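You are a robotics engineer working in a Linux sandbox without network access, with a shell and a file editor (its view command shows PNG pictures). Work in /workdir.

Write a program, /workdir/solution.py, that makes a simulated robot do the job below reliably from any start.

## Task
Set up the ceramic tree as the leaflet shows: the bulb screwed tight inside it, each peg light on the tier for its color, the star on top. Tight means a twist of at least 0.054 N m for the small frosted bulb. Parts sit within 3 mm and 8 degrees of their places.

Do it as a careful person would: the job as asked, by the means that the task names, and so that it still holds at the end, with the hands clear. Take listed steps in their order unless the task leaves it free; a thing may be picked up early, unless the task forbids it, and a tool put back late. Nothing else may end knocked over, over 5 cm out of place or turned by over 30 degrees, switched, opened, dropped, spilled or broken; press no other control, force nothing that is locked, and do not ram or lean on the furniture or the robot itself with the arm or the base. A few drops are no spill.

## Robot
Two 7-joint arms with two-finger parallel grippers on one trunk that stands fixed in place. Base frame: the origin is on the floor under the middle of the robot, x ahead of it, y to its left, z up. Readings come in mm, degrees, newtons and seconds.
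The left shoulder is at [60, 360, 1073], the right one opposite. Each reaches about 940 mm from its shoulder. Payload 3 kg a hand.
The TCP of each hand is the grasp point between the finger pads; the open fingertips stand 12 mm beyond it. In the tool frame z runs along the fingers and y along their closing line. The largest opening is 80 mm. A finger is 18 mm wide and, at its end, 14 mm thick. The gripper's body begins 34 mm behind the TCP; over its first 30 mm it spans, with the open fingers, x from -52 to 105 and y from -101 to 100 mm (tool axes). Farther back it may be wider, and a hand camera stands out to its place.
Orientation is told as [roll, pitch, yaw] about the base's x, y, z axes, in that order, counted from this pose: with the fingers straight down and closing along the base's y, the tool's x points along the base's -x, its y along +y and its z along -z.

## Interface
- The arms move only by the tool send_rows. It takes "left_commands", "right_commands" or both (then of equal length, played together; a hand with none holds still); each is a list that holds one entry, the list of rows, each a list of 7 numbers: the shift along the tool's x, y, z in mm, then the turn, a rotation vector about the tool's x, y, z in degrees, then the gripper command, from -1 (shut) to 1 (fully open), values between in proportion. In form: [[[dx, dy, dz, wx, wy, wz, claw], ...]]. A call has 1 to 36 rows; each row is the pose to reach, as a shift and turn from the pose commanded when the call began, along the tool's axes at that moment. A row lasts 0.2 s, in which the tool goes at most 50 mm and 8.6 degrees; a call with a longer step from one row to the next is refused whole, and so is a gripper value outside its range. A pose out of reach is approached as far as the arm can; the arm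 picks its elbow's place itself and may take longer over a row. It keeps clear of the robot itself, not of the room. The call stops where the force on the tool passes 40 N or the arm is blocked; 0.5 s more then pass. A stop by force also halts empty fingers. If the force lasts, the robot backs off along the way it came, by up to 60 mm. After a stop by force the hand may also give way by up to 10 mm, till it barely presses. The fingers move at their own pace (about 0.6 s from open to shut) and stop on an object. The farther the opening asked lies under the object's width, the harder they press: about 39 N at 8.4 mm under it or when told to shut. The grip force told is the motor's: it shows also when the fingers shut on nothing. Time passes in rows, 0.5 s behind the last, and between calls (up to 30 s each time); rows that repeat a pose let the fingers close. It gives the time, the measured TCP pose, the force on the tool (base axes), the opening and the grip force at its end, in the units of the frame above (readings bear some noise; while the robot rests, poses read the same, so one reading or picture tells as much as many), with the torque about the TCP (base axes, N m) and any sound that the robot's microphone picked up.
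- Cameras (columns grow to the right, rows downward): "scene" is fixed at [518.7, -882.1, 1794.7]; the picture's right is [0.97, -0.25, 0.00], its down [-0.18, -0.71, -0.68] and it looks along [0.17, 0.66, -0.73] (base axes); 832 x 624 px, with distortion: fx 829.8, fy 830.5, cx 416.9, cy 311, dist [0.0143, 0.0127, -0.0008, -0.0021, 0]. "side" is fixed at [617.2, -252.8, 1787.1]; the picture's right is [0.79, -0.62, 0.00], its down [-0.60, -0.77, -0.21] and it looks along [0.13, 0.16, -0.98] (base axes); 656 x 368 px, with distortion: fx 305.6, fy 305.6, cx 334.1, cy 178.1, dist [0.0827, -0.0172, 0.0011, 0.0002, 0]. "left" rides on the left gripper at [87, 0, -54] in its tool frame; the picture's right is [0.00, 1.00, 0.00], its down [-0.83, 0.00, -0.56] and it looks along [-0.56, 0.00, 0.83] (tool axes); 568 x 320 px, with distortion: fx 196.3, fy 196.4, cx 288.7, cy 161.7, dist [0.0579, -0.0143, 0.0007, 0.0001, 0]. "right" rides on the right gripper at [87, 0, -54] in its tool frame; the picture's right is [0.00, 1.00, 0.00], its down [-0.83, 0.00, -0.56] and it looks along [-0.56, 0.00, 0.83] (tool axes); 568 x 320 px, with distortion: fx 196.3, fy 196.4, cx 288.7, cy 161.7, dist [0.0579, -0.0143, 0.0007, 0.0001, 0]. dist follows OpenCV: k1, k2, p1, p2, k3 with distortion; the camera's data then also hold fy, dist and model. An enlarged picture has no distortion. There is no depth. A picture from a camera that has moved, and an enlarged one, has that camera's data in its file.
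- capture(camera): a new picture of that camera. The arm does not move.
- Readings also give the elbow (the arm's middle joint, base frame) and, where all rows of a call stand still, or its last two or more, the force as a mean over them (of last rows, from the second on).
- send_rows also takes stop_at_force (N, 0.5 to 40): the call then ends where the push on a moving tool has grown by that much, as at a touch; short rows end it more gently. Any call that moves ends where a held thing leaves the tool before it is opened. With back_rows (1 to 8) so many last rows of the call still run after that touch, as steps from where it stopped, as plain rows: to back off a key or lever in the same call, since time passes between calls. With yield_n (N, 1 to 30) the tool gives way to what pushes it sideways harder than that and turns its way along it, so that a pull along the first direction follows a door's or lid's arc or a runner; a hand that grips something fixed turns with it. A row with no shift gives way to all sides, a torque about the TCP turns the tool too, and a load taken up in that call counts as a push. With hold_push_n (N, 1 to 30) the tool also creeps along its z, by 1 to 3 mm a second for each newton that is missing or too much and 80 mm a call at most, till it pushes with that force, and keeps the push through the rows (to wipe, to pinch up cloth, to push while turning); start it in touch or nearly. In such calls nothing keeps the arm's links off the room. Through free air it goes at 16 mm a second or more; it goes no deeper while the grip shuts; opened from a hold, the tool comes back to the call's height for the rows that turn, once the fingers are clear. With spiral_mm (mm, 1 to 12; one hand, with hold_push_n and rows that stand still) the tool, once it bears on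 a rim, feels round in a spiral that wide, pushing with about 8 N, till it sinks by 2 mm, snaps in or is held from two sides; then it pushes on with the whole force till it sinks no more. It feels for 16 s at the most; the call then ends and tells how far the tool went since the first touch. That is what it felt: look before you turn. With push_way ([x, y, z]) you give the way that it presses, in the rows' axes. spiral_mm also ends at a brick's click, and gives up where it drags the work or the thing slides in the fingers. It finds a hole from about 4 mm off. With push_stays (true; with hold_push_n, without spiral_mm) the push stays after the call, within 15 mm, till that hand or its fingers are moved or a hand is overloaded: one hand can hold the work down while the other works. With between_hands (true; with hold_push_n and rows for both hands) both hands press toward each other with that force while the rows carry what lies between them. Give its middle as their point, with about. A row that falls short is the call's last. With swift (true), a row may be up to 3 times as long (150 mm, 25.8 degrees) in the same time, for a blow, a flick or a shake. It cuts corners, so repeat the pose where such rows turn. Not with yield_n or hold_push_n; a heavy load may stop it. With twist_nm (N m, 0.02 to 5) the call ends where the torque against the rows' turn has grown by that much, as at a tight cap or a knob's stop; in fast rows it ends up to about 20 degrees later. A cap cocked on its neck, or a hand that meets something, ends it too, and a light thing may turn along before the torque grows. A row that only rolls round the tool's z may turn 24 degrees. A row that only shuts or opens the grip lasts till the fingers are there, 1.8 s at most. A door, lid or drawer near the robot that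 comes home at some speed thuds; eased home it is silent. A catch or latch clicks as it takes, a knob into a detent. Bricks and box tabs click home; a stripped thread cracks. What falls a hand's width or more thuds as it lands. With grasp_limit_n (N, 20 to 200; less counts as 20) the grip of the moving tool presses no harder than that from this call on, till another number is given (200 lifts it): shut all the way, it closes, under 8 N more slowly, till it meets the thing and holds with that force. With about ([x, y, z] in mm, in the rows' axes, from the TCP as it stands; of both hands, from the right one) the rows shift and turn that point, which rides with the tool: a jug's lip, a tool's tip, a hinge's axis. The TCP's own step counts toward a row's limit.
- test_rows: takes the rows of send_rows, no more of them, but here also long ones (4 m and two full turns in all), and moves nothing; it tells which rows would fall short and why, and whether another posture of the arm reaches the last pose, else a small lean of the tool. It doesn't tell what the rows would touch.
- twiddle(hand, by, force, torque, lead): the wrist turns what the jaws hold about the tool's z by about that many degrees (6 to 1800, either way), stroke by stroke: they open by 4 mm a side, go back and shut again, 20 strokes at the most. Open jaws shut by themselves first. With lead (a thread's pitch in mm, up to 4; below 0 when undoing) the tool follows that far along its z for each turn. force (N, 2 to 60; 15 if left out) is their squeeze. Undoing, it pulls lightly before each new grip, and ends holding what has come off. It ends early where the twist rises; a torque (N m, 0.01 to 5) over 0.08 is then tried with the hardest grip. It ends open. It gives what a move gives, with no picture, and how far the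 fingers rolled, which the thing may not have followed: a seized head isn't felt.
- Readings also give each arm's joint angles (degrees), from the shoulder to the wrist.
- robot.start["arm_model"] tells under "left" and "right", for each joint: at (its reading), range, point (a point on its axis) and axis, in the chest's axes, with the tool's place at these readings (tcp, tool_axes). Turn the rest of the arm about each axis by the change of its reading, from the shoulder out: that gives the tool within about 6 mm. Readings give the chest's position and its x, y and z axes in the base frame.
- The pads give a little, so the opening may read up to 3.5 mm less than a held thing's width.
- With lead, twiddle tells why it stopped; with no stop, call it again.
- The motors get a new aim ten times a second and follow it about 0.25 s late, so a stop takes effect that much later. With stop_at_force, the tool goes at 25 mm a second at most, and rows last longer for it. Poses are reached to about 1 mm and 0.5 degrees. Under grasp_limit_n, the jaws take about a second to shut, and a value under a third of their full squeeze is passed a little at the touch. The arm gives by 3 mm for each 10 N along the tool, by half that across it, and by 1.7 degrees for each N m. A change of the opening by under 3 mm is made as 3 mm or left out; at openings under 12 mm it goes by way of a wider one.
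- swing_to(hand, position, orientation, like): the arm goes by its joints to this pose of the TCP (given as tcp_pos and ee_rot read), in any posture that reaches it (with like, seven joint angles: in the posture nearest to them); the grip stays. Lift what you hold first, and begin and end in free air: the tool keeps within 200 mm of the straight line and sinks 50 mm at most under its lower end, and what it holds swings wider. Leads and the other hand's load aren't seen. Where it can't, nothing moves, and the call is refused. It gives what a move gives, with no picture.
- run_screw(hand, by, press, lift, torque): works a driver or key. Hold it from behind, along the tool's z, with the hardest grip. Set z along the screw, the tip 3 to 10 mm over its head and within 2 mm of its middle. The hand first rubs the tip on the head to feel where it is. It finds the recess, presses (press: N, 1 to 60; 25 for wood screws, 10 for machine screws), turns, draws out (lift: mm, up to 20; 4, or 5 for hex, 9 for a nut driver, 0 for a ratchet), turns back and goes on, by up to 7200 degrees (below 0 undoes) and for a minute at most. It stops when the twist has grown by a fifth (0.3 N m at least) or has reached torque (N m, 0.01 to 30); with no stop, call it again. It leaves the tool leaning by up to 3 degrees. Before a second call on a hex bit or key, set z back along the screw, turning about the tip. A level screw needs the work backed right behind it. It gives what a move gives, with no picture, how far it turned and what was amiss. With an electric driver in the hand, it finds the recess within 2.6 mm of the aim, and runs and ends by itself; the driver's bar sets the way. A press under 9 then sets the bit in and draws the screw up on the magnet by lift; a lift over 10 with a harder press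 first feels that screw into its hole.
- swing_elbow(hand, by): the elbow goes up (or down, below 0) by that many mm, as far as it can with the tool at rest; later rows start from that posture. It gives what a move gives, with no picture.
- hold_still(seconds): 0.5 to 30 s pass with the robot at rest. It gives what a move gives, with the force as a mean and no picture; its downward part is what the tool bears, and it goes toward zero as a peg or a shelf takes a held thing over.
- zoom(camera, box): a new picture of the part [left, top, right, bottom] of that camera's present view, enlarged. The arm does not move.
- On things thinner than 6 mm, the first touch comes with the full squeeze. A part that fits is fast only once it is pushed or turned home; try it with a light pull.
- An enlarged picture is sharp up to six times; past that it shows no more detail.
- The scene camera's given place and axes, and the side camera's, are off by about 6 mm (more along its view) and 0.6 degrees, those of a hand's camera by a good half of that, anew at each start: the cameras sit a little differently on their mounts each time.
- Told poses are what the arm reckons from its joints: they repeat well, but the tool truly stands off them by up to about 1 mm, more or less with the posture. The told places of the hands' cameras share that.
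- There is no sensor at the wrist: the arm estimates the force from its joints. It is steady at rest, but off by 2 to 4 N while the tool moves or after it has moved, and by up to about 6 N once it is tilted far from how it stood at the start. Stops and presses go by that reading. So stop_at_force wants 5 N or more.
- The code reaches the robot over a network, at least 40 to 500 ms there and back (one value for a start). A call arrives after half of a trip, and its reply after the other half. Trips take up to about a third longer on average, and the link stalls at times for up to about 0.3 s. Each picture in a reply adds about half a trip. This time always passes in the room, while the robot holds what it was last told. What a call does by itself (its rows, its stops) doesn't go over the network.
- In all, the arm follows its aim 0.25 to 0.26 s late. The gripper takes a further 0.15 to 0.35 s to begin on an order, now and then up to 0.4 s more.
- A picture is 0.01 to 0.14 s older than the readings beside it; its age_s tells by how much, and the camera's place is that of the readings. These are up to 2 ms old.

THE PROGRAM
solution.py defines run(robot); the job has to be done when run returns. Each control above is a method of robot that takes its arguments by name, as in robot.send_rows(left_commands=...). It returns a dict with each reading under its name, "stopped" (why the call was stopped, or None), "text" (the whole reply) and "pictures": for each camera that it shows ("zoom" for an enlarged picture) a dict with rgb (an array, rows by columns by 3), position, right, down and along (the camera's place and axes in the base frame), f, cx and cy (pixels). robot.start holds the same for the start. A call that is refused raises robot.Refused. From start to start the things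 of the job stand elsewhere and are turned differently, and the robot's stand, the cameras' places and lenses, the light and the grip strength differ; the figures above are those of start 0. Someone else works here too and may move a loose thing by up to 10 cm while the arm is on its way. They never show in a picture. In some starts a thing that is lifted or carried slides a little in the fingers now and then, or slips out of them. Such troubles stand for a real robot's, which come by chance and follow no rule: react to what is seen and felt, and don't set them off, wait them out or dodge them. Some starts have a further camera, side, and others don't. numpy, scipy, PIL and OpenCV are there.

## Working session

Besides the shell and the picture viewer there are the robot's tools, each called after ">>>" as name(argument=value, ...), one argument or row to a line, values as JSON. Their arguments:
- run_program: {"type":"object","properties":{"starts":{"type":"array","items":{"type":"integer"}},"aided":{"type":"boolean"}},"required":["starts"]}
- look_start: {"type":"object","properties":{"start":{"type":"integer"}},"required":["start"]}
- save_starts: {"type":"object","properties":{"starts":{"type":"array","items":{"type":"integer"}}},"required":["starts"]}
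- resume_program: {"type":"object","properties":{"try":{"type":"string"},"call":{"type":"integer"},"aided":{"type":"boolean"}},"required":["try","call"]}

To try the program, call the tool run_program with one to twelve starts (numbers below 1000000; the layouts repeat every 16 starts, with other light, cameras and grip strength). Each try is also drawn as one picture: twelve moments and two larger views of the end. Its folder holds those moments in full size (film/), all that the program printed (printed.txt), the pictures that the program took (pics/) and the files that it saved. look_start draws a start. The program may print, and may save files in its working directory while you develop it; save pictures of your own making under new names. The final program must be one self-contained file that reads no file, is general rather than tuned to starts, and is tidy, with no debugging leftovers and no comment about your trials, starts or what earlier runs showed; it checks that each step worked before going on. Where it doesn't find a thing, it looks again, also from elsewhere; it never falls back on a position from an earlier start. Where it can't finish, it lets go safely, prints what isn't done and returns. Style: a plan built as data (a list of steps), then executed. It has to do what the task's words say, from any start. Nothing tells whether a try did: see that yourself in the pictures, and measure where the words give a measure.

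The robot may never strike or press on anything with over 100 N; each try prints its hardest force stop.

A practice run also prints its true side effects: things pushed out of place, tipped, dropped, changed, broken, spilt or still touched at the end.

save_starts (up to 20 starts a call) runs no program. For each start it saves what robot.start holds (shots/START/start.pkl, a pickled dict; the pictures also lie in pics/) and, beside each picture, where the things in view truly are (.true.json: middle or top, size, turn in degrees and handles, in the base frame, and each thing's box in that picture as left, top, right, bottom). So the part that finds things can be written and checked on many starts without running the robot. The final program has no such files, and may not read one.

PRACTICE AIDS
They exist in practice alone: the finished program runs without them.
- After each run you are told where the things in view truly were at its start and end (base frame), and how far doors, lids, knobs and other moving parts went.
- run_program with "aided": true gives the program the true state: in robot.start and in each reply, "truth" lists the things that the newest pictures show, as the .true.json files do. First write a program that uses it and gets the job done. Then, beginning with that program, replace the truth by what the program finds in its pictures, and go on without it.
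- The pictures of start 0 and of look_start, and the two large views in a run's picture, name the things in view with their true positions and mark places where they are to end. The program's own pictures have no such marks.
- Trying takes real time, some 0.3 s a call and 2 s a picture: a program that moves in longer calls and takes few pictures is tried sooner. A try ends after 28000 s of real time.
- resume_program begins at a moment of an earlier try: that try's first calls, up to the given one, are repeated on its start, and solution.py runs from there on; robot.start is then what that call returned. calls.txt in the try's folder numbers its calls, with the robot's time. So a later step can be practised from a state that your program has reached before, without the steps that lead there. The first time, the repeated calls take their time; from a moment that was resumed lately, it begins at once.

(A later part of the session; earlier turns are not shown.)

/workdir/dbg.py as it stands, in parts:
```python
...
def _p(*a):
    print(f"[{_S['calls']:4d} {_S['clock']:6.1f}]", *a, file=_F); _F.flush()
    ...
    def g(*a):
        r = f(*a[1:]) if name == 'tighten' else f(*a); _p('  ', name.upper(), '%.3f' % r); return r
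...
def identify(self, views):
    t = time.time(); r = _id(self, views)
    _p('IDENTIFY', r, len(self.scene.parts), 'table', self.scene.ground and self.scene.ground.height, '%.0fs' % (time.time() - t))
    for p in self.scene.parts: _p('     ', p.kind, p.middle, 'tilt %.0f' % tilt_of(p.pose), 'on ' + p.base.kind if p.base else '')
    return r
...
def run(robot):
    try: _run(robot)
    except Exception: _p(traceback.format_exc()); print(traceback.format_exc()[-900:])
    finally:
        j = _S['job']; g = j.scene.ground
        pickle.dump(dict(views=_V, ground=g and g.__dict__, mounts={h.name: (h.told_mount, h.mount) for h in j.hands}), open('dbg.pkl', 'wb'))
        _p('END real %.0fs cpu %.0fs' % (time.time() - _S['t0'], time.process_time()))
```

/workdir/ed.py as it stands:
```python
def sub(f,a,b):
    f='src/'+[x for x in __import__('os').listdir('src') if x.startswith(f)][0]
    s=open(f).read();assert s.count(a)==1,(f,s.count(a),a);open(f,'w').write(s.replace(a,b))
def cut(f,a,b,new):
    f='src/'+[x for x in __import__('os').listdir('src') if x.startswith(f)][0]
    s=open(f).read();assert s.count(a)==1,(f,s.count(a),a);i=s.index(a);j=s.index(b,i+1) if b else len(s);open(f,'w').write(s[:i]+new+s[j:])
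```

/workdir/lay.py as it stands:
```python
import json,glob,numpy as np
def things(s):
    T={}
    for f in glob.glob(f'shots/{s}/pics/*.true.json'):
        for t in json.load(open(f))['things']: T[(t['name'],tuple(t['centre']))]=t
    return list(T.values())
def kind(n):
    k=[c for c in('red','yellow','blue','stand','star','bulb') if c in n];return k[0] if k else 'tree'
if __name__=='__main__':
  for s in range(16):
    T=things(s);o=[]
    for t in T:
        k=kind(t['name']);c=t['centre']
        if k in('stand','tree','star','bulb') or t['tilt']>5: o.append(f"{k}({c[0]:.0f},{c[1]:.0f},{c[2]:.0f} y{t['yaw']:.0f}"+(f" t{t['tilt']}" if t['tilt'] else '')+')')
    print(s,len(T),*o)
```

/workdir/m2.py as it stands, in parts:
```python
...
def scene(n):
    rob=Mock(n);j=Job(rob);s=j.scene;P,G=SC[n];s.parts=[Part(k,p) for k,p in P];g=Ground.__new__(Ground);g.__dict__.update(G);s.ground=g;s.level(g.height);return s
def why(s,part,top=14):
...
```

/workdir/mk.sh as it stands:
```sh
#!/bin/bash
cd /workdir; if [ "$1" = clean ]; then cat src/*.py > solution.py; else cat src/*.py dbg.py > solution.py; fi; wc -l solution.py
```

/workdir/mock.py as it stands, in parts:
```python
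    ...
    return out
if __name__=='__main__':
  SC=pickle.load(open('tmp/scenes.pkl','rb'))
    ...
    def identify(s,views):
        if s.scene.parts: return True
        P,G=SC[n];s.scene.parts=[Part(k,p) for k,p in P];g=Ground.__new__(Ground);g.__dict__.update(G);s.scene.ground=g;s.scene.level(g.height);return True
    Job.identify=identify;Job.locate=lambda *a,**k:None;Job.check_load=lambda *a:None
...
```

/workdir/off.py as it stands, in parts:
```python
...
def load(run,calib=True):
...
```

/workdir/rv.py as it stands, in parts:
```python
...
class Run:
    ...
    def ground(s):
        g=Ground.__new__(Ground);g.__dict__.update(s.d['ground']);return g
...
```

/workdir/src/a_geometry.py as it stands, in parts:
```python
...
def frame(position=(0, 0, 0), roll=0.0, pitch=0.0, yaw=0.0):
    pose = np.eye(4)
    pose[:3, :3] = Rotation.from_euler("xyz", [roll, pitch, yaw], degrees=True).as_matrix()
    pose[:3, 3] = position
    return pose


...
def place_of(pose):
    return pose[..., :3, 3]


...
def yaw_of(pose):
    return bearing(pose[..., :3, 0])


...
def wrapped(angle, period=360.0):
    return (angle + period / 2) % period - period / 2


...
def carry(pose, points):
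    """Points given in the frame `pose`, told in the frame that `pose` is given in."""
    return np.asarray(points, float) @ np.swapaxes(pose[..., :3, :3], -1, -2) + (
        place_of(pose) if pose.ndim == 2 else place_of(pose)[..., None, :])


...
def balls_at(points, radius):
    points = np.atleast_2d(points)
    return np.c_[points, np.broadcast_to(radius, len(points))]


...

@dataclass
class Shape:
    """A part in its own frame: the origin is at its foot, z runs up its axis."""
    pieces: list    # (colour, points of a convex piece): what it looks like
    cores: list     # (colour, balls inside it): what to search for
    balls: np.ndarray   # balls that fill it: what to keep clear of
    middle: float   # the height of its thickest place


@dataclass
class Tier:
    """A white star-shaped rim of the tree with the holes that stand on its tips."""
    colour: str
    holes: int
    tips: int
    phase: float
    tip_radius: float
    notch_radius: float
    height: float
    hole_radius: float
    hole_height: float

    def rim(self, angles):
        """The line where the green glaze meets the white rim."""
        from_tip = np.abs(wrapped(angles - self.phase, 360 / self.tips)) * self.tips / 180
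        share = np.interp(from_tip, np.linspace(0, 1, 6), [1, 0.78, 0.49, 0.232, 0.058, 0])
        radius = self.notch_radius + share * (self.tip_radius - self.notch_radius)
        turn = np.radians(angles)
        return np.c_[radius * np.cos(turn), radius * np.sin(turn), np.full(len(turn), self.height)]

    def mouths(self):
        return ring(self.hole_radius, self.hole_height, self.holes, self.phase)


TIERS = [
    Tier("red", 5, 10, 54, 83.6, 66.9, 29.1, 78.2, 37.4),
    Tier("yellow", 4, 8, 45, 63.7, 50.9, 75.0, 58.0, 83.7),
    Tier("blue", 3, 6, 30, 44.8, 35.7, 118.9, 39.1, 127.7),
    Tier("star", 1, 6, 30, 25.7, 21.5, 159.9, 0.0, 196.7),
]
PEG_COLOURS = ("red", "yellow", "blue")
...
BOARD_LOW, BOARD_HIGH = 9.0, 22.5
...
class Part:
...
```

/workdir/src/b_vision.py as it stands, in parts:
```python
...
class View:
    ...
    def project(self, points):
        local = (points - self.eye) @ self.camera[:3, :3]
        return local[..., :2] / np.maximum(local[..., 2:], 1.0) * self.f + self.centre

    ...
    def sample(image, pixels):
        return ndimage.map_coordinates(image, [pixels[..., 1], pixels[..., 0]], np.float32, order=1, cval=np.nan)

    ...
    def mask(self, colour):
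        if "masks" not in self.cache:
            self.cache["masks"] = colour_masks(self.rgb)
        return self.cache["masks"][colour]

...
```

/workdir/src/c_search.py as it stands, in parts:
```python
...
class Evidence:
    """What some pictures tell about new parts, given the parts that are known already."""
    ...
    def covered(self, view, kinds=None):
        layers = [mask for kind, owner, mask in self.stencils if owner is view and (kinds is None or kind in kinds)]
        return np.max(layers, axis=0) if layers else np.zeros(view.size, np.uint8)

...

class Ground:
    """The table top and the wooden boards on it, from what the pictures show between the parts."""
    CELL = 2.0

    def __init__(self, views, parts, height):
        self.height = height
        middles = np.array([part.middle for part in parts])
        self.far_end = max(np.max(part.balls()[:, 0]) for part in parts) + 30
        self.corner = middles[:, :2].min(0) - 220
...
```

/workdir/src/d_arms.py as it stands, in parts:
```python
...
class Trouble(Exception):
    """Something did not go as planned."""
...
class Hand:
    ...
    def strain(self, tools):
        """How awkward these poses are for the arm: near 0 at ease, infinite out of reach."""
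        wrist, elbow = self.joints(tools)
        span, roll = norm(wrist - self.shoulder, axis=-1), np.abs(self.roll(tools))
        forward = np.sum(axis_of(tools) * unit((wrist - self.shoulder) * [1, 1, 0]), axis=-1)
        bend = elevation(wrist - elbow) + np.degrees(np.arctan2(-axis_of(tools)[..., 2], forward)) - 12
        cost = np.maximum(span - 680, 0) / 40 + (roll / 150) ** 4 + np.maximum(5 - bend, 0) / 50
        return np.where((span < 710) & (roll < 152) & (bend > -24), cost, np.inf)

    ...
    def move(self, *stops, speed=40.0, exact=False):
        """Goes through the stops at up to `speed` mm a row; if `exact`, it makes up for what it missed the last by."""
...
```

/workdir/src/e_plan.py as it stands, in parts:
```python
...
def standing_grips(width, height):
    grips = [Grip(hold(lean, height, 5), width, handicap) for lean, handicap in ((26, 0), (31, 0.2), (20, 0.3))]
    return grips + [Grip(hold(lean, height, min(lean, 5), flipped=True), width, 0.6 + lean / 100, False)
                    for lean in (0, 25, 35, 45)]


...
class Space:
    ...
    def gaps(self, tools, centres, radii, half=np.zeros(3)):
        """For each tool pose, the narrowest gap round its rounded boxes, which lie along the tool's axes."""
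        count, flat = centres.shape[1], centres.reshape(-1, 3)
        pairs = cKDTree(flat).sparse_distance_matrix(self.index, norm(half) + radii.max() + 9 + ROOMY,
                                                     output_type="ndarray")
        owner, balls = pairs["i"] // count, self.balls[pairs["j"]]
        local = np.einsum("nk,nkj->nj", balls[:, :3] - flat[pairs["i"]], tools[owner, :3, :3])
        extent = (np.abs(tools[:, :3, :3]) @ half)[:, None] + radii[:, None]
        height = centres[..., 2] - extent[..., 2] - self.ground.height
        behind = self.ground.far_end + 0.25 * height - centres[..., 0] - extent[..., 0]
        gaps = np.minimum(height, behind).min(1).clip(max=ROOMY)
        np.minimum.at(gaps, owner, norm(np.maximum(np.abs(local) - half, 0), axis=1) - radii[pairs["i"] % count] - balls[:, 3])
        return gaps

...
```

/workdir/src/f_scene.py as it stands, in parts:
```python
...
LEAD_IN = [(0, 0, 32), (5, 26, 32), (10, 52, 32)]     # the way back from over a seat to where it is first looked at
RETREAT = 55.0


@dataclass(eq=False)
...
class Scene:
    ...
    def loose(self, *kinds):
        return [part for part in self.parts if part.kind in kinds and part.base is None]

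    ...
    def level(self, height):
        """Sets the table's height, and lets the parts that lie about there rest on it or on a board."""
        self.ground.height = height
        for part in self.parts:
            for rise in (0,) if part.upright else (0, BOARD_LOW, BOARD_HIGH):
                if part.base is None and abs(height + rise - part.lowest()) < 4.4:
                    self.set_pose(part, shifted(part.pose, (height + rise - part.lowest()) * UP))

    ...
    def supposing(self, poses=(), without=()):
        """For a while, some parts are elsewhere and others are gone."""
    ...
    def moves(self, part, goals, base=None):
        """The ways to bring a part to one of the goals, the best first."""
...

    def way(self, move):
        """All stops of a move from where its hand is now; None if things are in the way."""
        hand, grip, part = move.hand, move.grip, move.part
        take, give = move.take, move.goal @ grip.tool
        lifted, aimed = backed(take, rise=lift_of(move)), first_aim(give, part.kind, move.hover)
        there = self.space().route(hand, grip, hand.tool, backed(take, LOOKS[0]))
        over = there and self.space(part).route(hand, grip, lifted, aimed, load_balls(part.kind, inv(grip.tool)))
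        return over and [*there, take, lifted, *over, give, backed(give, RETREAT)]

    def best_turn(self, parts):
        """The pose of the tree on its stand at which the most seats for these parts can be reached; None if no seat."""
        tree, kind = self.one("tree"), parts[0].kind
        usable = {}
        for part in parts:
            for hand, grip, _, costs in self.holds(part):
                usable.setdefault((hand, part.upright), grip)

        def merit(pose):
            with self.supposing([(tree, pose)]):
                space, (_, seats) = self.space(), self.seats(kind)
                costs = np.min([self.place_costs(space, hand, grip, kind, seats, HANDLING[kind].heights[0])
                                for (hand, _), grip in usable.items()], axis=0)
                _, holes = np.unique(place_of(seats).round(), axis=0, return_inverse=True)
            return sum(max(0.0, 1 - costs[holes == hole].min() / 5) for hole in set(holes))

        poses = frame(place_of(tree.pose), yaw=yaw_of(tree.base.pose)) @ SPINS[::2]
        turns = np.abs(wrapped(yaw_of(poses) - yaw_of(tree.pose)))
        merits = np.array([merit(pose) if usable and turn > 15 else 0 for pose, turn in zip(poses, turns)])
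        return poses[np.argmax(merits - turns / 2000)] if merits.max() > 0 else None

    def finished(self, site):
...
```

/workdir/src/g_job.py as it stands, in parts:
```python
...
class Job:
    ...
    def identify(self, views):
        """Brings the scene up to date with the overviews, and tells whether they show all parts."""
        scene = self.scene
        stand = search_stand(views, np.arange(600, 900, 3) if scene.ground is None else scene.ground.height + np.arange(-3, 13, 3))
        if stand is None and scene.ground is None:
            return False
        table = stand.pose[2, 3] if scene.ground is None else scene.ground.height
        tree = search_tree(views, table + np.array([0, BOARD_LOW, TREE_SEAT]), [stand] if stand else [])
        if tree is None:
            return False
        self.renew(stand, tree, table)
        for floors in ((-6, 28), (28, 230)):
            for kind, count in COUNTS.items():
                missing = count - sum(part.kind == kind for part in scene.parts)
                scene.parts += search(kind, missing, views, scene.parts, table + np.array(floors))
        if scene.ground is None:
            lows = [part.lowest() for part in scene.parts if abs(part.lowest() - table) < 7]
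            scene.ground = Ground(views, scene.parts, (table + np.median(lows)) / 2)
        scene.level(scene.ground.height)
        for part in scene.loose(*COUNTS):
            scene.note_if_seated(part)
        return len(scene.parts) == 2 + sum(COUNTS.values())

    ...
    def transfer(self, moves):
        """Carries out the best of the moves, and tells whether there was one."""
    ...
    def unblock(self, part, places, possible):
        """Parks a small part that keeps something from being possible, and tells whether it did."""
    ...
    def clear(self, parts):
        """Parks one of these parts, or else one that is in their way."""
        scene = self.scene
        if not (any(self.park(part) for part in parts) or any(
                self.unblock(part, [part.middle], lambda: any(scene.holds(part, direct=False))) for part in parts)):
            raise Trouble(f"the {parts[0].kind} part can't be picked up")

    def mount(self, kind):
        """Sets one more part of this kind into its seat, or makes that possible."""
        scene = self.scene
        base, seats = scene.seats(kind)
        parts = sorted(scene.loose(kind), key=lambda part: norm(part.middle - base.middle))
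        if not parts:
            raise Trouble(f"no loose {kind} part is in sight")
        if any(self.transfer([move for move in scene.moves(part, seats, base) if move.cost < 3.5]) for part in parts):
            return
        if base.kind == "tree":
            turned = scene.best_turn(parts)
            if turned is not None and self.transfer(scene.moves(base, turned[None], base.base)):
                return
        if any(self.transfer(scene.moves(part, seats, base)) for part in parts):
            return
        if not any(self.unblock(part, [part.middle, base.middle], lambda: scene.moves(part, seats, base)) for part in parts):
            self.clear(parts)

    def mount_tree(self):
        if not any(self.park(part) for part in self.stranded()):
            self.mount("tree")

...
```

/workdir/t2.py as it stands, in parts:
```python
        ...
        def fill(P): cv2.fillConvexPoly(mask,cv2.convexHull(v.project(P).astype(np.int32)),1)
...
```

View /workdir/runs/016_start4/film.png

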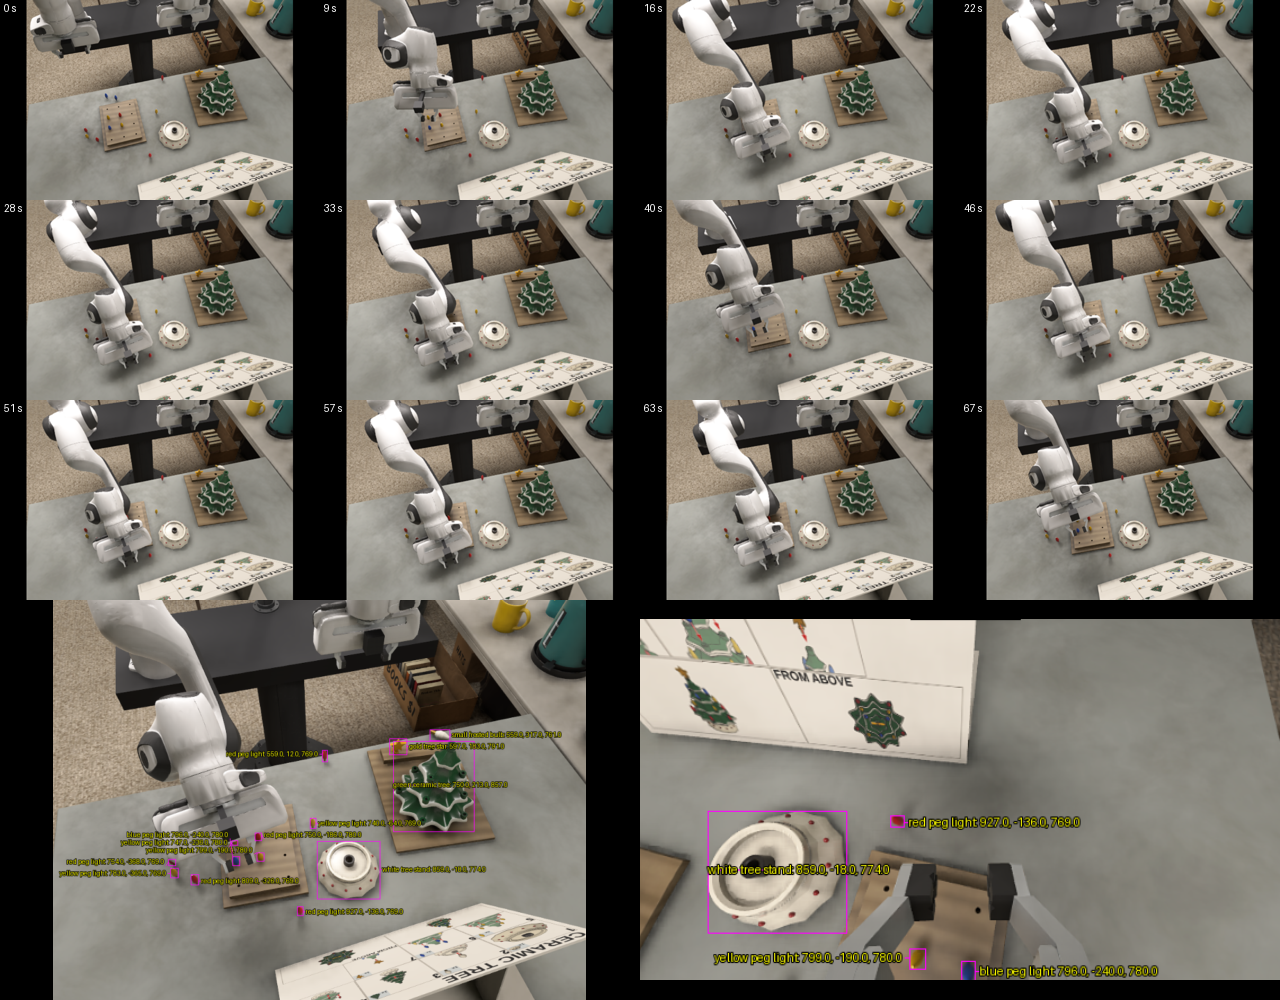

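```bash
cd /workdir; python - <<'E'
from ed import *
sub('d','''        cost = np.maximum(span - 680, 0) / 40 + (roll / 150) ** 4 + np.maximum(5 - bend, 0) / 50
        return np.where((span < 710) & (roll < 152) & (bend > -24), cost, np.inf)''','''        cost = np.interp(span, [680, 704, 716], [0, 0.6, 2]) + (roll / 150) ** 4 + np.maximum(5 - bend, 0) / 50
        return np.where((span < 716) & (roll < 152) & (bend > -24), cost, np.inf)''')
sub('e','for lean in (0, 25, 35, 45)]','for lean in (0, 25, 35, 41, 46)]')
sub('e','self.ground.far_end + 0.25 * height','self.ground.far_end + 0.45 * height')
cut('c','class Ground:',None,'''@dataclass
class Board:
    """A flat wooden board with a raised block on it."""
    pose: np.ndarray
    half: np.ndarray
    block_shift: float
    block_half: np.ndarray

    def balls(self):
        return np.vstack([slab_balls(self.pose, self.half, BOARD_LOW),
                          slab_balls(self.pose @ frame([self.block_shift, 0, 0]), self.block_half, BOARD_HIGH)])


def slab_balls(pose, half, top):
    def grid(inset, step):
        spans = [np.linspace(inset - side, side - inset, int(2 * side / step) + 2) for side in half]
        return np.array([(x, y, top - inset) for x in spans[0] for y in spans[1]])

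    edge = grid(2, 3.0)
    edge = edge[np.any(np.abs(edge[:, :2]) > half - 2.1, axis=1)]
    return np.vstack([balls_at(carry(pose, edge), 2.6), balls_at(carry(pose, grid(8, 8.0)), 8.5)])


class Ground:
    """The table top and the wooden boards on it, from what the pictures show between the parts."""
    CELL = 2.0

    def __init__(self, views, parts, height):
        self.height = height
        middles = np.array([part.middle for part in parts])
        self.far_end = middles[:, 0].max() + 85
        self.corner = middles[:, :2].min(0) - 220
        counts = ((middles[:, :2].max(0) + 220 - self.corner) / self.CELL).astype(int)
        self.top = self.outline(self.share(views, parts, "table", counts, 0) > 0.6)
        self.boards = [self.board(pose, half, parts) for pose, half in self.rectangles(views, parts)]

    def share(self, views, parts, colour, counts, rise):
        """For each cell, the share of the pictures with a free view of it that show it in this colour."""
        cells = self.corner + self.CELL * np.stack(np.mgrid[:counts[0], :counts[1]], axis=-1)
        points, evidence = np.dstack([cells, np.full(counts, self.height + rise)]), Evidence(views, parts)
        votes = np.array([view.sample(np.where(evidence.covered(view), np.nan, view.mask(colour)), view.project(points))
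                          for view in views])
        return np.nansum(votes, axis=0) / np.maximum(np.isfinite(votes).sum(0), 1)

    def outline(self, bare):
        """For each cell, how far it lies inside the table's edge."""
        labels, _ = ndimage.label(ndimage.binary_opening(bare, iterations=4))
        largest = labels == np.argmax(np.bincount(labels[labels > 0]))
        top = cv2.fillConvexPoly(np.zeros(bare.shape, np.uint8), cv2.convexHull(cv2.findNonZero(np.uint8(largest))), 1)
        return ndimage.distance_transform_edt(np.pad(top, 1))[1:-1, 1:-1] * self.CELL

    def rectangles(self, views, parts):
        """Yields the pose and the half size of each large patch of wood on the table."""
        wood = self.share(views, parts, "wood", self.top.shape, BOARD_LOW) > 0.7
        labels, count = ndimage.label(ndimage.binary_opening(wood, iterations=2) & (self.top > 3))
        for label in range(1, count + 1):
            cells = self.corner + self.CELL * np.argwhere(labels == label)
            if len(cells) * self.CELL ** 2 > 12000:
                middle, size, turn = cv2.minAreaRect(cells.astype(np.float32))
                yield frame([*middle, 0], yaw=turn + 90 * (size[0] < size[1])), np.sort(size)[::-1] / 2 + 1

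    @staticmethod
    def board(pose, half, parts):
        """The tree's board, with the star's block at one end, or else the pegs' board."""
        stars = [carry(inv(pose), part.middle) for part in parts if part.kind == "star"]
        if stars and np.all(np.abs(stars[0][:2]) < half):
            return Board(pose, half, np.sign(stars[0][0]) * (half[0] - 31), np.array([21, 83]))
        return Board(pose, half, 0, half - 13)

    def follow_boards(self, views, parts):
        """Notes where the boards are now, as far as the pictures show them whole."""
        for (pose, half), board in itertools.product(self.rectangles(views, parts), self.boards):
            if np.abs(half - board.half).max() < 5 and norm(place_of(pose) - place_of(board.pose)) < 130:
                turn = wrapped(yaw_of(pose) - yaw_of(board.pose), 180)
                board.pose = frame(place_of(pose), yaw=yaw_of(board.pose) + turn)

    def balls(self):
        return np.vstack([np.zeros((1, 4))] + [board.balls() for board in self.boards]) + [0, 0, self.height, 0]

    def inside(self, points):
        """How far the points lie inside the table's edge."""
        cells = (np.atleast_2d(points)[:, :2] - self.corner) / self.CELL
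        return ndimage.map_coordinates(self.top, cells.T, order=1)
''')
sub('g','''            scene.ground = Ground(views, scene.parts, (table + np.median(lows)) / 2)
''','''            scene.ground = Ground(views, scene.parts, (table + np.median(lows)) / 2)
        scene.ground.follow_boards(views, scene.parts)
''')
cut('g','    def mount(self, kind):','    def mount_tree','''    def mount(self, kind):
        """Sets one more part of this kind into its seat, or makes that possible; tight moves come last."""
        scene = self.scene
        base, _ = scene.seats(kind)
        parts = sorted(scene.loose(kind), key=lambda part: norm(part.middle - base.middle))
        if not parts:
            raise Trouble(f"no loose {kind} part is in sight")
        for limit in (TIGHT, np.inf):
            if any(self.transfer(scene.seat_moves(part, limit)) for part in parts):
                return
            turned = scene.best_turn(parts, limit) if base.kind == "tree" else None
            if turned is not None and self.transfer(scene.moves(base, turned[None], base.base)):
                return
        if not any(self.unblock(part, [part.middle, base.middle], lambda: scene.seat_moves(part)) for part in parts):
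            self.clear(parts)

''')
sub('f','RETREAT = 55.0\n','RETREAT = 55.0\nTIGHT = 3.5                 # the cost from which on a move leaves little room\n')
sub('f','''    def way(self, move):''','''    def seat_moves(self, part, limit=np.inf):
        base, seats = self.seats(part.kind)
        return [move for move in self.moves(part, seats, base) if move.cost < limit]

    def way(self, move):''')
sub('f','''    def best_turn(self, parts):
        """The pose of the tree on its stand at which the most seats for these parts can be reached; None if no seat."""''','''    def best_turn(self, parts, limit):
        """A pose of the tree on its stand that lets one of these parts be set in, with many more seats in reach."""''')
sub('f','''        return poses[np.argmax(merits - turns / 2000)] if merits.max() > 0 else None
''','''        for k in [k for k in np.argsort(turns / 2000 - merits) if merits[k] > 0][:4]:
            with self.supposing([(tree, poses[k])]):
                if any(self.way(move) for part in parts for move in self.seat_moves(part, limit)[:3]):
                    return poses[k]
        return None
''')
E
cat mkscenes.py; python - <<'E'
import pickle,numpy as np
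SC=pickle.load(open('/workdir/tmp/scenes.pkl','rb'))
for n,(P,G) in SC.items(): print(n,G.keys() if n==0 else '',[(np.round(b[1]).tolist(),b[2]) for b in G['boards']])
E
```

```text
from off import *
out={}
for r in RUNS+[f'{p}' for p in sorted(glob.glob('runs/015*'))]:
    r=r.replace('runs/','');V=load(r);W=[v for v in V if v.e['tag']=='wide']
    K=search('stand',1,W,[],(600,900));z=K[0].pose[2,3];K[0].pose=dots_turn(W,K[0].pose);K.append(search_tree(W,[z+9],K))
    for kind,n in(('star',1),('bulb',1),('red',5),('yellow',4),('blue',3)): K+=search(kind,n,W,K,(z-6,z+28))
    lows=[p.lowest() for p in K if abs(p.lowest()-z)<7];g=Ground(W,K,(z+np.median(lows))/2);print(r,len(K),g.height,g.far_end)
    out[int(r.split('start')[1])%16]=([(p.kind,p.pose) for p in K],g.__dict__)
pickle.dump(out,open('tmp/scenes.pkl','wb'));print(sorted(out))
0 dict_keys(['height', 'far_end', 'corner', 'top', 'boards', 'wood']) [([145.0, 111.0], 9.0), ([21, 83], 22.5), ([110.0, 86.0], 9.0), ([97.0, 73.0], 22.5)]
1  [([145.0, 111.0], 9.0), ([21, 83], 22.5), ([109.0, 84.0], 9.0), ([96.0, 71.0], 22.5)]
2  [([145.0, 110.0], 9.0), ([21, 83], 22.5), ([111.0, 86.0], 9.0), ([98.0, 73.0], 22.5)]
4  [([145.0, 110.0], 9.0), ([21, 83], 22.5), ([109.0, 85.0], 9.0), ([96.0, 72.0], 22.5)]
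8  [([145.0, 110.0], 9.0), ([21, 83], 22.5), ([110.0, 85.0], 9.0), ([97.0, 72.0], 22.5)]
9  [([146.0, 110.0], 9.0), ([21, 83], 22.5), ([110.0, 85.0], 9.0), ([97.0, 72.0], 22.5)]
10  [([146.0, 110.0], 9.0), ([21, 83], 22.5), ([110.0, 86.0], 9.0), ([97.0, 73.0], 22.5)]
14  [([144.0, 110.0], 9.0), ([21, 83], 22.5), ([110.0, 85.0], 9.0), ([97.0, 72.0], 22.5)]
15  [([145.0, 110.0], 9.0), ([21, 83], 22.5), ([110.0, 84.0], 9.0), ([97.0, 71.0], 22.5)]
5  [([144.0, 110.0], 9.0), ([21, 83], 22.5), ([109.0, 84.0], 9.0), ([96.0, 71.0], 22.5)]
11  [([145.0, 109.0], 9.0), ([21, 83], 22.5), ([109.0, 84.0], 9.0), ([96.0, 71.0], 22.5)]
13  [([145.0, 110.0], 9.0), ([21, 83], 22.5), ([110.0, 85.0], 9.0), ([97.0, 72.0], 22.5)]
```

```bash
cd /workdir; python - <<'E'
from ed import *
cut('c','''@dataclass
class Board:''','class Ground:','''class Board:
    """A flat wooden board with a raised block on it."""

    def __init__(self, pose, half, block_shift, block_half):
        self.pose, self.half = pose, half
        self.filling = np.vstack([slab(half, BOARD_LOW), slab(block_half, BOARD_HIGH) + [block_shift, 0, 0, 0]])

    def balls(self):
        return balls_at(carry(self.pose, self.filling[:, :3]), self.filling[:, 3])


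def slab(half, top):
    """Balls that fill a slab."""
    def grid(inset, step):
        spans = [np.linspace(inset - side, side - inset, int(2 * side / step) + 2) for side in half]
        return np.array([(x, y, top - inset) for x in spans[0] for y in spans[1]])

    edge = grid(2, 3.0)
    return np.vstack([balls_at(edge[np.any(np.abs(edge[:, :2]) > half - 2.1, axis=1)], 2.6), balls_at(grid(8, 8.0), 8.5)])


''')
s=open('mock.py').read()
s=s.replace("P,G=SC[n];s.scene.parts=[Part(k,p) for k,p in P];g=Ground.__new__(Ground);g.__dict__.update(G);s.scene.ground=g;s.scene.level(g.height);return True","fill(s.scene,SC[n]);return True")
s=s.replace("if __name__=='__main__':","""def fill(s,sc):
    P,G=sc;s.parts=[Part(k,p) for k,p in P];g=Ground.__new__(Ground);g.__dict__.update(G);s.ground=g
    B=[]
    for b in G['boards']:
        x=Board.__new__(Board);x.__dict__.update(b);B.append(x)
    g.boards=B;g.far_end=max(p.middle[0] for p in s.parts)+85;s.level(g.height)
if __name__=='__main__':""")
open('mock.py','w').write(s)
s=open('m2.py').read()
s=s.replace("P,G=SC[n];s.parts=[Part(k,p) for k,p in P];g=Ground.__new__(Ground);g.__dict__.update(G);s.ground=g;s.level(g.height);return s","fill(s,SC[n]);return s")
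open('m2.py','w').write(s)
s=open('dbg.py').read()
s=s.replace("ground=g and g.__dict__,","ground=g and {**g.__dict__, 'boards': [b.__dict__ for b in g.boards]}, first=_S.get('first'),")
s=s.replace("    for p in self.scene.parts: _p('     ', p.kind","""    g = self.scene.ground
    if g: _p('      boards', [(place_of(b.pose)[:2], round(yaw_of(b.pose)), b.half) for b in g.boards])
    if r and 'first' not in _S: _S['first'] = ([(p.kind, p.pose) for p in self.scene.parts], {**g.__dict__, 'boards': [dict(b.__dict__) for b in g.boards]})
    for p in self.scene.parts: _p('     ', p.kind""")
open('dbg.py','w').write(s)
E
python - <<'E'
import os;os.chdir('/workdir')
exec(open('mock.py').read().split("if __name__")[0])
SC=pickle.load(open('tmp/scenes.pkl','rb'))
for n,(P,G) in SC.items():
    b=G['boards'];G.pop('wood')
    G['boards']=[Board(b[k][0],np.array(b[k][1]),(inv(b[k][0])@b[k+1][0])[0,3],np.array(b[k+1][1])).__dict__ for k in (0,2)]
pickle.dump(SC,open('tmp/scenes.pkl','wb'))
E
grep -n "ground" rv.py; (timeout 550 python mock.py 2,4,0 > tmp/a.txt 2>&1 & timeout 550 python mock.py 5,10,15 > tmp/b.txt 2>&1; wait); cat tmp/a.txt tmp/b.txt
```

```text
21:    def ground(s):
22:        g=Ground.__new__(Ground);g.__dict__.update(s.d['ground']);return g
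2 OK site [750.1  90.  750.3] t6 calls 278 rows 2508 Lyell~3.6 Lstan~1.0 Lbulb~4.4 Lbulb>2.5 Ltree>0.0 Rred>1.7 Lred>0.6 Lred>2.2 Ltree>0.3 Rred>1.5 Lred>0.5 Ryell>1.6 Lyell>0.5 Ltree>0.5 Ryell>1.6 Ryell>4.4 Rblue>1.1 Lblue>0.9 Ltree>0.3 Rblue>2.3 Lstar>0.2
4 OK site [669.9  20.  750.4] t6 calls 280 rows 2601 Rstan~0.8 Lbulb~3.5 Lbulb>2.3 Rred~4.5 Ltree>0.0 Rred>0.8 Rred>1.8 Rred>0.8 Rtree>0.7 Rred>0.5 Rred>0.6 Ryell>1.5 Ryell>1.9 Ryell>3.3 Rtree>0.1 Ryell>0.5 Lblue>1.2 Rblue>0.9 Ltree>0.2 Rblue>3.1 Lstar>0.0
0 OK site [669.9  50.  747.9] t11 calls 323 rows 3010 Rblue~0.1 Lstan~0.8 Lbulb~4.2 Lbulb~3.0 Lbulb>2.1 Rred~6.1 Ltree>0.0 Rred>1.2 Lred>0.6 Rred>0.6 Rred>0.8 Rtree>0.3 Rred>3.2 Ryell>0.6 Lyell>0.5 Ryell>1.2 Rtree>0.1 Ryell>1.0 Rblue>1.7 Ltree>0.4 Rblue>0.9 Rblue~5.2 Ltree>0.2 Rblue>3.5 Lstar>0.3
5 OK site [769.9 100.  751. ] t5 calls 285 rows 2477 Rred~3.4 Rred~2.1 Lstan~0.2 Lbulb~6.2 Lbulb>1.9 Ltree>0.3 Lred>0.4 Rred>2.0 Lred>0.5 Ltree>1.1 Rred>0.4 Rred>0.6 Ryell>0.6 Lyell>2.5 Lyell>2.5 Ltree>0.8 Ryell>0.5 Lblue>1.2 Ltree>1.1 Rblue>2.6 Lblue>2.2 Lstar>0.4
10 OK site [720.1  80.  749. ] t7 calls 344 rows 2970 Ryell~0.2 Lblue~0.3 Rred~1.8 Ryell~1.9 Ryell~1.8 Rblue~2.1 Lstan~0.2 Lbulb~3.0 Lbulb~2.9 Rbulb>2.4 Ltree>0.0 Rred>0.7 Rred>0.6 Lred>0.5 Lred>2.8 Ltree>0.1 Rred>0.4 Ryell>0.7 Lyell>0.5 Ltree>0.4 Ryell>0.5 Ryell>0.6 Rblue>1.1 Lblue>1.3 Ltree>0.1 Rblue>0.9 Lstar>0.2
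15 OK site [730.1  40.  751.3] t42 calls 320 rows 2758 Rred~0.3 Ryell~0.0 Ryell~2.2 Rblue~2.1 Lstan~1.0 Lbulb~7.9 Lbulb>3.6 Ltree>0.0 Rred>0.6 Rred>1.1 Lred>0.7 Ltree>0.4 Rred>2.7 Rred~3.4 Rred>4.9 Ryell>0.4 Ryell>2.9 Ltree>0.5 Ryell>2.0 Ryell>0.7 Rblue>1.0 Ltree>0.7 Rblue>1.3 Rblue>1.3 Lstar>0.3
```

```bash
cd /workdir; ./mk.sh
```

```text
1983 solution.py
```

>>> run_program(
  starts=[3,6,7,12],
  aided=true,
)

```text
start 3: the program ran to its end; ended at 971 s after 524 calls; force stops 1, the hardest at 40 N; side effects: none; picture: runs/017_start3/film.png
truly, at the start (base frame, mm): white tree stand middle [848.0, 74.0, 774.0], turned -133.0 degrees; green ceramic tree middle [782.0, 289.0, 857.0], turned -102.0 degrees; red peg light middle [647.0, -208.0, 769.0], turned 59.0 degrees; red peg light middle [819.0, -268.0, 769.0], turned 103.0 degrees; red peg light middle [656.0, 4.0, 769.0], turned -15.0 degrees; red peg light middle [725.0, -120.0, 780.0], turned 180.0 degrees; red peg light middle [645.0, -256.0, 769.0], turned -9.0 degrees; yellow peg light middle [719.0, 99.0, 769.0], turned 109.0 degrees; yellow peg light middle [775.0, -120.0, 780.0], turned 180.0 degrees; yellow peg light middle [562.0, 82.0, 769.0], turned 164.0 degrees; yellow peg light middle [725.0, -170.0, 780.0], turned 180.0 degrees; blue peg light middle [577.0, -110.0, 769.0], turned 147.0 degrees; blue peg light middle [603.0, 21.0, 769.0], turned -71.0 degrees; blue peg light middle [775.0, -170.0, 780.0], turned 180.0 degrees; gold tree star middle [619.0, 281.0, 791.0], turned -89.0 degrees; small frosted bulb middle [616.0, 197.0, 761.0], turned -66.0 degrees
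truly, at the end (base frame, mm): white tree stand middle [702.0, 113.0, 774.0], turned -153.0 degrees; green ceramic tree middle [700.0, 114.0, 882.0], turned -127.0 degrees; red peg light middle [642.0, -217.0, 757.0], turned -179.0 degrees; red peg light middle [842.0, -271.0, 756.0], turned 10.0 degrees; red peg light middle [662.0, -1.0, 756.0], turned 78.0 degrees; red peg light middle [725.0, -124.0, 778.0], turned -172.0 degrees; red peg light middle [643.0, -275.0, 756.0], turned 3.0 degrees; yellow peg light middle [580.0, -40.0, 769.0], turned 124.0 degrees; yellow peg light middle [775.0, -120.0, 780.0], turned 180.0 degrees; yellow peg light middle [562.0, 82.0, 769.0], turned 164.0 degrees; yellow peg light middle [725.0, -170.0, 780.0], turned 180.0 degrees; blue peg light middle [577.0, -110.0, 769.0], turned 147.0 degrees; blue peg light middle [603.0, 21.0, 769.0], turned -71.0 degrees; blue peg light middle [775.0, -170.0, 780.0], turned 180.0 degrees; gold tree star middle [619.0, 292.0, 791.0], turned -92.0 degrees; small frosted bulb middle [702.0, 113.0, 811.0], turned -25.0 degrees
Trouble: the right arm was held up
Trouble: the right arm was held up
Trouble: the right arm was held up
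Trouble: the red part is not where it was
Trouble: the tree part is not where it was
Trouble: the red part is not where it was
Trouble: the right arm was held up
Trouble: the red part is not where it was
Trouble: the red part has slid in the fingers
Trouble: the red part is not where it was
Trouble: the red part is not where it was
Trouble: the red part has slid in the fingers
Trouble: the red part is not where it was

start 6: the program ran to its end; ended at 991 s after 502 calls; force stops 1, the hardest at 40 N; side effects: none; picture: runs/017_start6/film.png
truly, at the start (base frame, mm): white tree stand middle [849.0, 17.0, 774.0], turned -70.0 degrees; green ceramic tree middle [778.0, 242.0, 857.0], turned -87.0 degrees; red peg light middle [632.0, -313.0, 769.0], turned -105.0 degrees; red peg light middle [759.0, -93.0, 769.0], turned 140.0 degrees; red peg light middle [624.0, -212.0, 769.0], turned -135.0 degrees; red peg light middle [725.0, -220.0, 780.0], turned 180.0 degrees; red peg light middle [630.0, 76.0, 769.0], turned 151.0 degrees; yellow peg light middle [623.0, -91.0, 769.0], turned 144.0 degrees; yellow peg light middle [775.0, -220.0, 780.0], turned 180.0 degrees; yellow peg light middle [710.0, -76.0, 769.0], turned 58.0 degrees; yellow peg light middle [725.0, -270.0, 780.0], turned 180.0 degrees; blue peg light middle [735.0, 93.0, 769.0], turned -127.0 degrees; blue peg light middle [819.0, -324.0, 769.0], turned -49.0 degrees; blue peg light middle [775.0, -270.0, 780.0], turned 180.0 degrees; gold tree star middle [631.0, 190.0, 791.0], turned -87.0 degrees; small frosted bulb middle [571.0, 323.0, 761.0], turned -174.0 degrees
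truly, at the end (base frame, mm): white tree stand middle [755.0, 32.0, 774.0], turned -152.0 degrees; green ceramic tree middle [754.0, 32.0, 882.0], turned -95.0 degrees; red peg light middle [632.0, -313.0, 769.0], turned -105.0 degrees; red peg light middle [749.0, -116.0, 756.0], turned 160.0 degrees; red peg light middle [624.0, -212.0, 769.0], turned -135.0 degrees; red peg light middle [725.0, -220.0, 780.0], turned 180.0 degrees; red peg light middle [743.0, 104.0, 836.0], turned 166.0 degrees; yellow peg light middle [623.0, -91.0, 769.0], turned 144.0 degrees; yellow peg light middle [775.0, -220.0, 780.0], turned 180.0 degrees; yellow peg light middle [710.0, -76.0, 769.0], turned 58.0 degrees; yellow peg light middle [725.0, -270.0, 780.0], turned 180.0 degrees; blue peg light middle [620.0, -2.0, 769.0], turned -112.0 degrees; blue peg light middle [819.0, -324.0, 769.0], turned -49.0 degrees; blue peg light middle [775.0, -270.0, 780.0], turned 180.0 degrees; gold tree star middle [631.0, 190.0, 791.0], turned -87.0 degrees; small frosted bulb middle [755.0, 32.0, 811.0], turned 110.0 degrees
Trouble: the bulb part does not rest where it was put
Trouble: the bulb part does not rest where it was put
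Trouble: the right arm was held up
Trouble: the red part does not go into its hole
Trouble: the tree part is not where it was
Trouble: the red part does not go into its hole
Trouble: the left arm was held up
Trouble: the red part is not where it was
Trouble: the red part is not where it was
Trouble: the red part is not where it was
Trouble: the red part is not where it was
Trouble: the red part is not where it was
Trouble: the red part is not where it was

start 7: the program ran to its end; ended at 1063 s after 562 calls; force stops 0; side effects: none; picture: runs/017_start7/film.png
truly, at the start (base frame, mm): white tree stand middle [862.0, 97.0, 774.0], turned -39.0 degrees; green ceramic tree middle [782.0, 361.0, 857.0], turned -46.0 degrees; red peg light middle [590.0, 137.0, 769.0], turned -94.0 degrees; red peg light middle [627.0, -213.0, 769.0], turned -98.0 degrees; red peg light middle [679.0, -16.0, 769.0], turned 18.0 degrees; red peg light middle [725.0, -120.0, 780.0], turned 180.0 degrees; red peg light middle [793.0, -253.0, 769.0], turned -158.0 degrees; yellow peg light middle [618.0, -159.0, 769.0], turned 0.0 degrees; yellow peg light middle [775.0, -120.0, 780.0], turned 180.0 degrees; yellow peg light middle [632.0, 145.0, 769.0], turned 14.0 degrees; yellow peg light middle [725.0, -170.0, 780.0], turned -180.0 degrees; blue peg light middle [584.0, -203.0, 769.0], turned 71.0 degrees; blue peg light middle [562.0, 107.0, 769.0], turned 24.0 degrees; blue peg light middle [775.0, -170.0, 780.0], turned -180.0 degrees; gold tree star middle [627.0, 320.0, 791.0], turned -99.0 degrees; small frosted bulb middle [707.0, 73.0, 761.0], turned 98.0 degrees
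truly, at the end (base frame, mm): white tree stand middle [733.0, 82.0, 774.0], turned 171.0 degrees; green ceramic tree middle [732.0, 81.0, 882.0], turned -74.0 degrees; red peg light middle [779.0, 132.0, 830.0], turned -75.0 degrees; red peg light middle [731.0, 4.0, 830.0], turned -102.0 degrees; red peg light middle [669.0, -15.0, 756.0], turned -38.0 degrees; red peg light middle [733.0, -149.0, 778.0], turned -179.0 degrees; red peg light middle [795.0, -265.0, 756.0], turned 133.0 degrees; yellow peg light middle [618.0, -159.0, 769.0], turned 0.0 degrees; yellow peg light middle [775.0, -120.0, 780.0], turned 180.0 degrees; yellow peg light middle [632.0, 145.0, 769.0], turned 14.0 degrees; yellow peg light middle [725.0, -170.0, 780.0], turned 180.0 degrees; blue peg light middle [584.0, -203.0, 769.0], turned 71.0 degrees; blue peg light middle [580.0, 0.0, 769.0], turned 69.0 degrees; blue peg light middle [775.0, -170.0, 780.0], turned 180.0 degrees; gold tree star middle [627.0, 320.0, 791.0], turned -99.0 degrees; small frosted bulb middle [733.0, 82.0, 811.0], turned -117.0 degrees
Trouble: the bulb part does not rest where it was put
Trouble: the stand part has slid in the fingers
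Trouble: the bulb part does not rest where it was put
Trouble: the stand part is not where it was
Trouble: the bulb part is not where it was
Trouble: the stand part is not where it was
Trouble: the right arm was held up
Trouble: the right arm was held up
Trouble: the right arm was held up
Trouble: the right arm was held up
Trouble: the yellow part is not where it was
Trouble: the red part is not where it was
Trouble: the red part is not where it was

start 12: the program ran to its end; ended at 896 s after 479 calls; force stops 1, the hardest at 40 N; side effects: none; picture: runs/017_start12/film.png
truly, at the start (base frame, mm): white tree stand middle [829.0, 50.0, 774.0], turned -72.0 degrees; green ceramic tree middle [751.0, 293.0, 857.0], turned -112.0 degrees; red peg light middle [656.0, -67.0, 769.0], turned -98.0 degrees; red peg light middle [639.0, 77.0, 769.0], turned -30.0 degrees; red peg light middle [586.0, -156.0, 769.0], turned 67.0 degrees; red peg light middle [725.0, -170.0, 780.0], turned 180.0 degrees; red peg light middle [675.0, 101.0, 769.0], turned 8.0 degrees; yellow peg light middle [561.0, -126.0, 769.0], turned -128.0 degrees; yellow peg light middle [775.0, -170.0, 780.0], turned 180.0 degrees; yellow peg light middle [669.0, 28.0, 769.0], turned 88.0 degrees; yellow peg light middle [725.0, -220.0, 780.0], turned 180.0 degrees; blue peg light middle [676.0, -13.0, 769.0], turned -37.0 degrees; blue peg light middle [617.0, -78.0, 769.0], turned 139.0 degrees; blue peg light middle [775.0, -220.0, 780.0], turned 180.0 degrees; gold tree star middle [619.0, 298.0, 791.0], turned -110.0 degrees; small frosted bulb middle [593.0, 427.0, 761.0], turned 162.0 degrees
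truly, at the end (base frame, mm): white tree stand middle [771.0, 82.0, 774.0], turned -96.0 degrees; green ceramic tree middle [769.0, 83.0, 882.0], turned -123.0 degrees; red peg light middle [662.0, -61.0, 756.0], turned -126.0 degrees; red peg light middle [710.0, 33.0, 830.0], turned -38.0 degrees; red peg light middle [586.0, -156.0, 769.0], turned 67.0 degrees; red peg light middle [725.0, -170.0, 780.0], turned 180.0 degrees; red peg light middle [807.0, 149.0, 815.0], turned -88.0 degrees; yellow peg light middle [561.0, -126.0, 769.0], turned -128.0 degrees; yellow peg light middle [775.0, -170.0, 780.0], turned 180.0 degrees; yellow peg light middle [669.0, 28.0, 769.0], turned 88.0 degrees; yellow peg light middle [725.0, -220.0, 780.0], turned 180.0 degrees; blue peg light middle [676.0, -13.0, 769.0], turned -37.0 degrees; blue peg light middle [617.0, -78.0, 769.0], turned 139.0 degrees; blue peg light middle [775.0, -220.0, 780.0], turned 180.0 degrees; gold tree star middle [619.0, 298.0, 791.0], turned -110.0 degrees; small frosted bulb middle [771.0, 82.0, 811.0], turned -60.0 degrees
Trouble: the bulb part does not rest where it was put
Trouble: the right arm was held up
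Trouble: the right arm was held up
Trouble: the right arm was held up
Trouble: the right arm was held up
Trouble: the red part does not rest where it was put
Trouble: the tree part is not where it was
Trouble: the red part is not where it was
Trouble: the red part is not where it was
Trouble: the red part is not where it was
Trouble: the red part is not where it was
Trouble: the red part is not where it was
Trouble: the red part is not where it was
```

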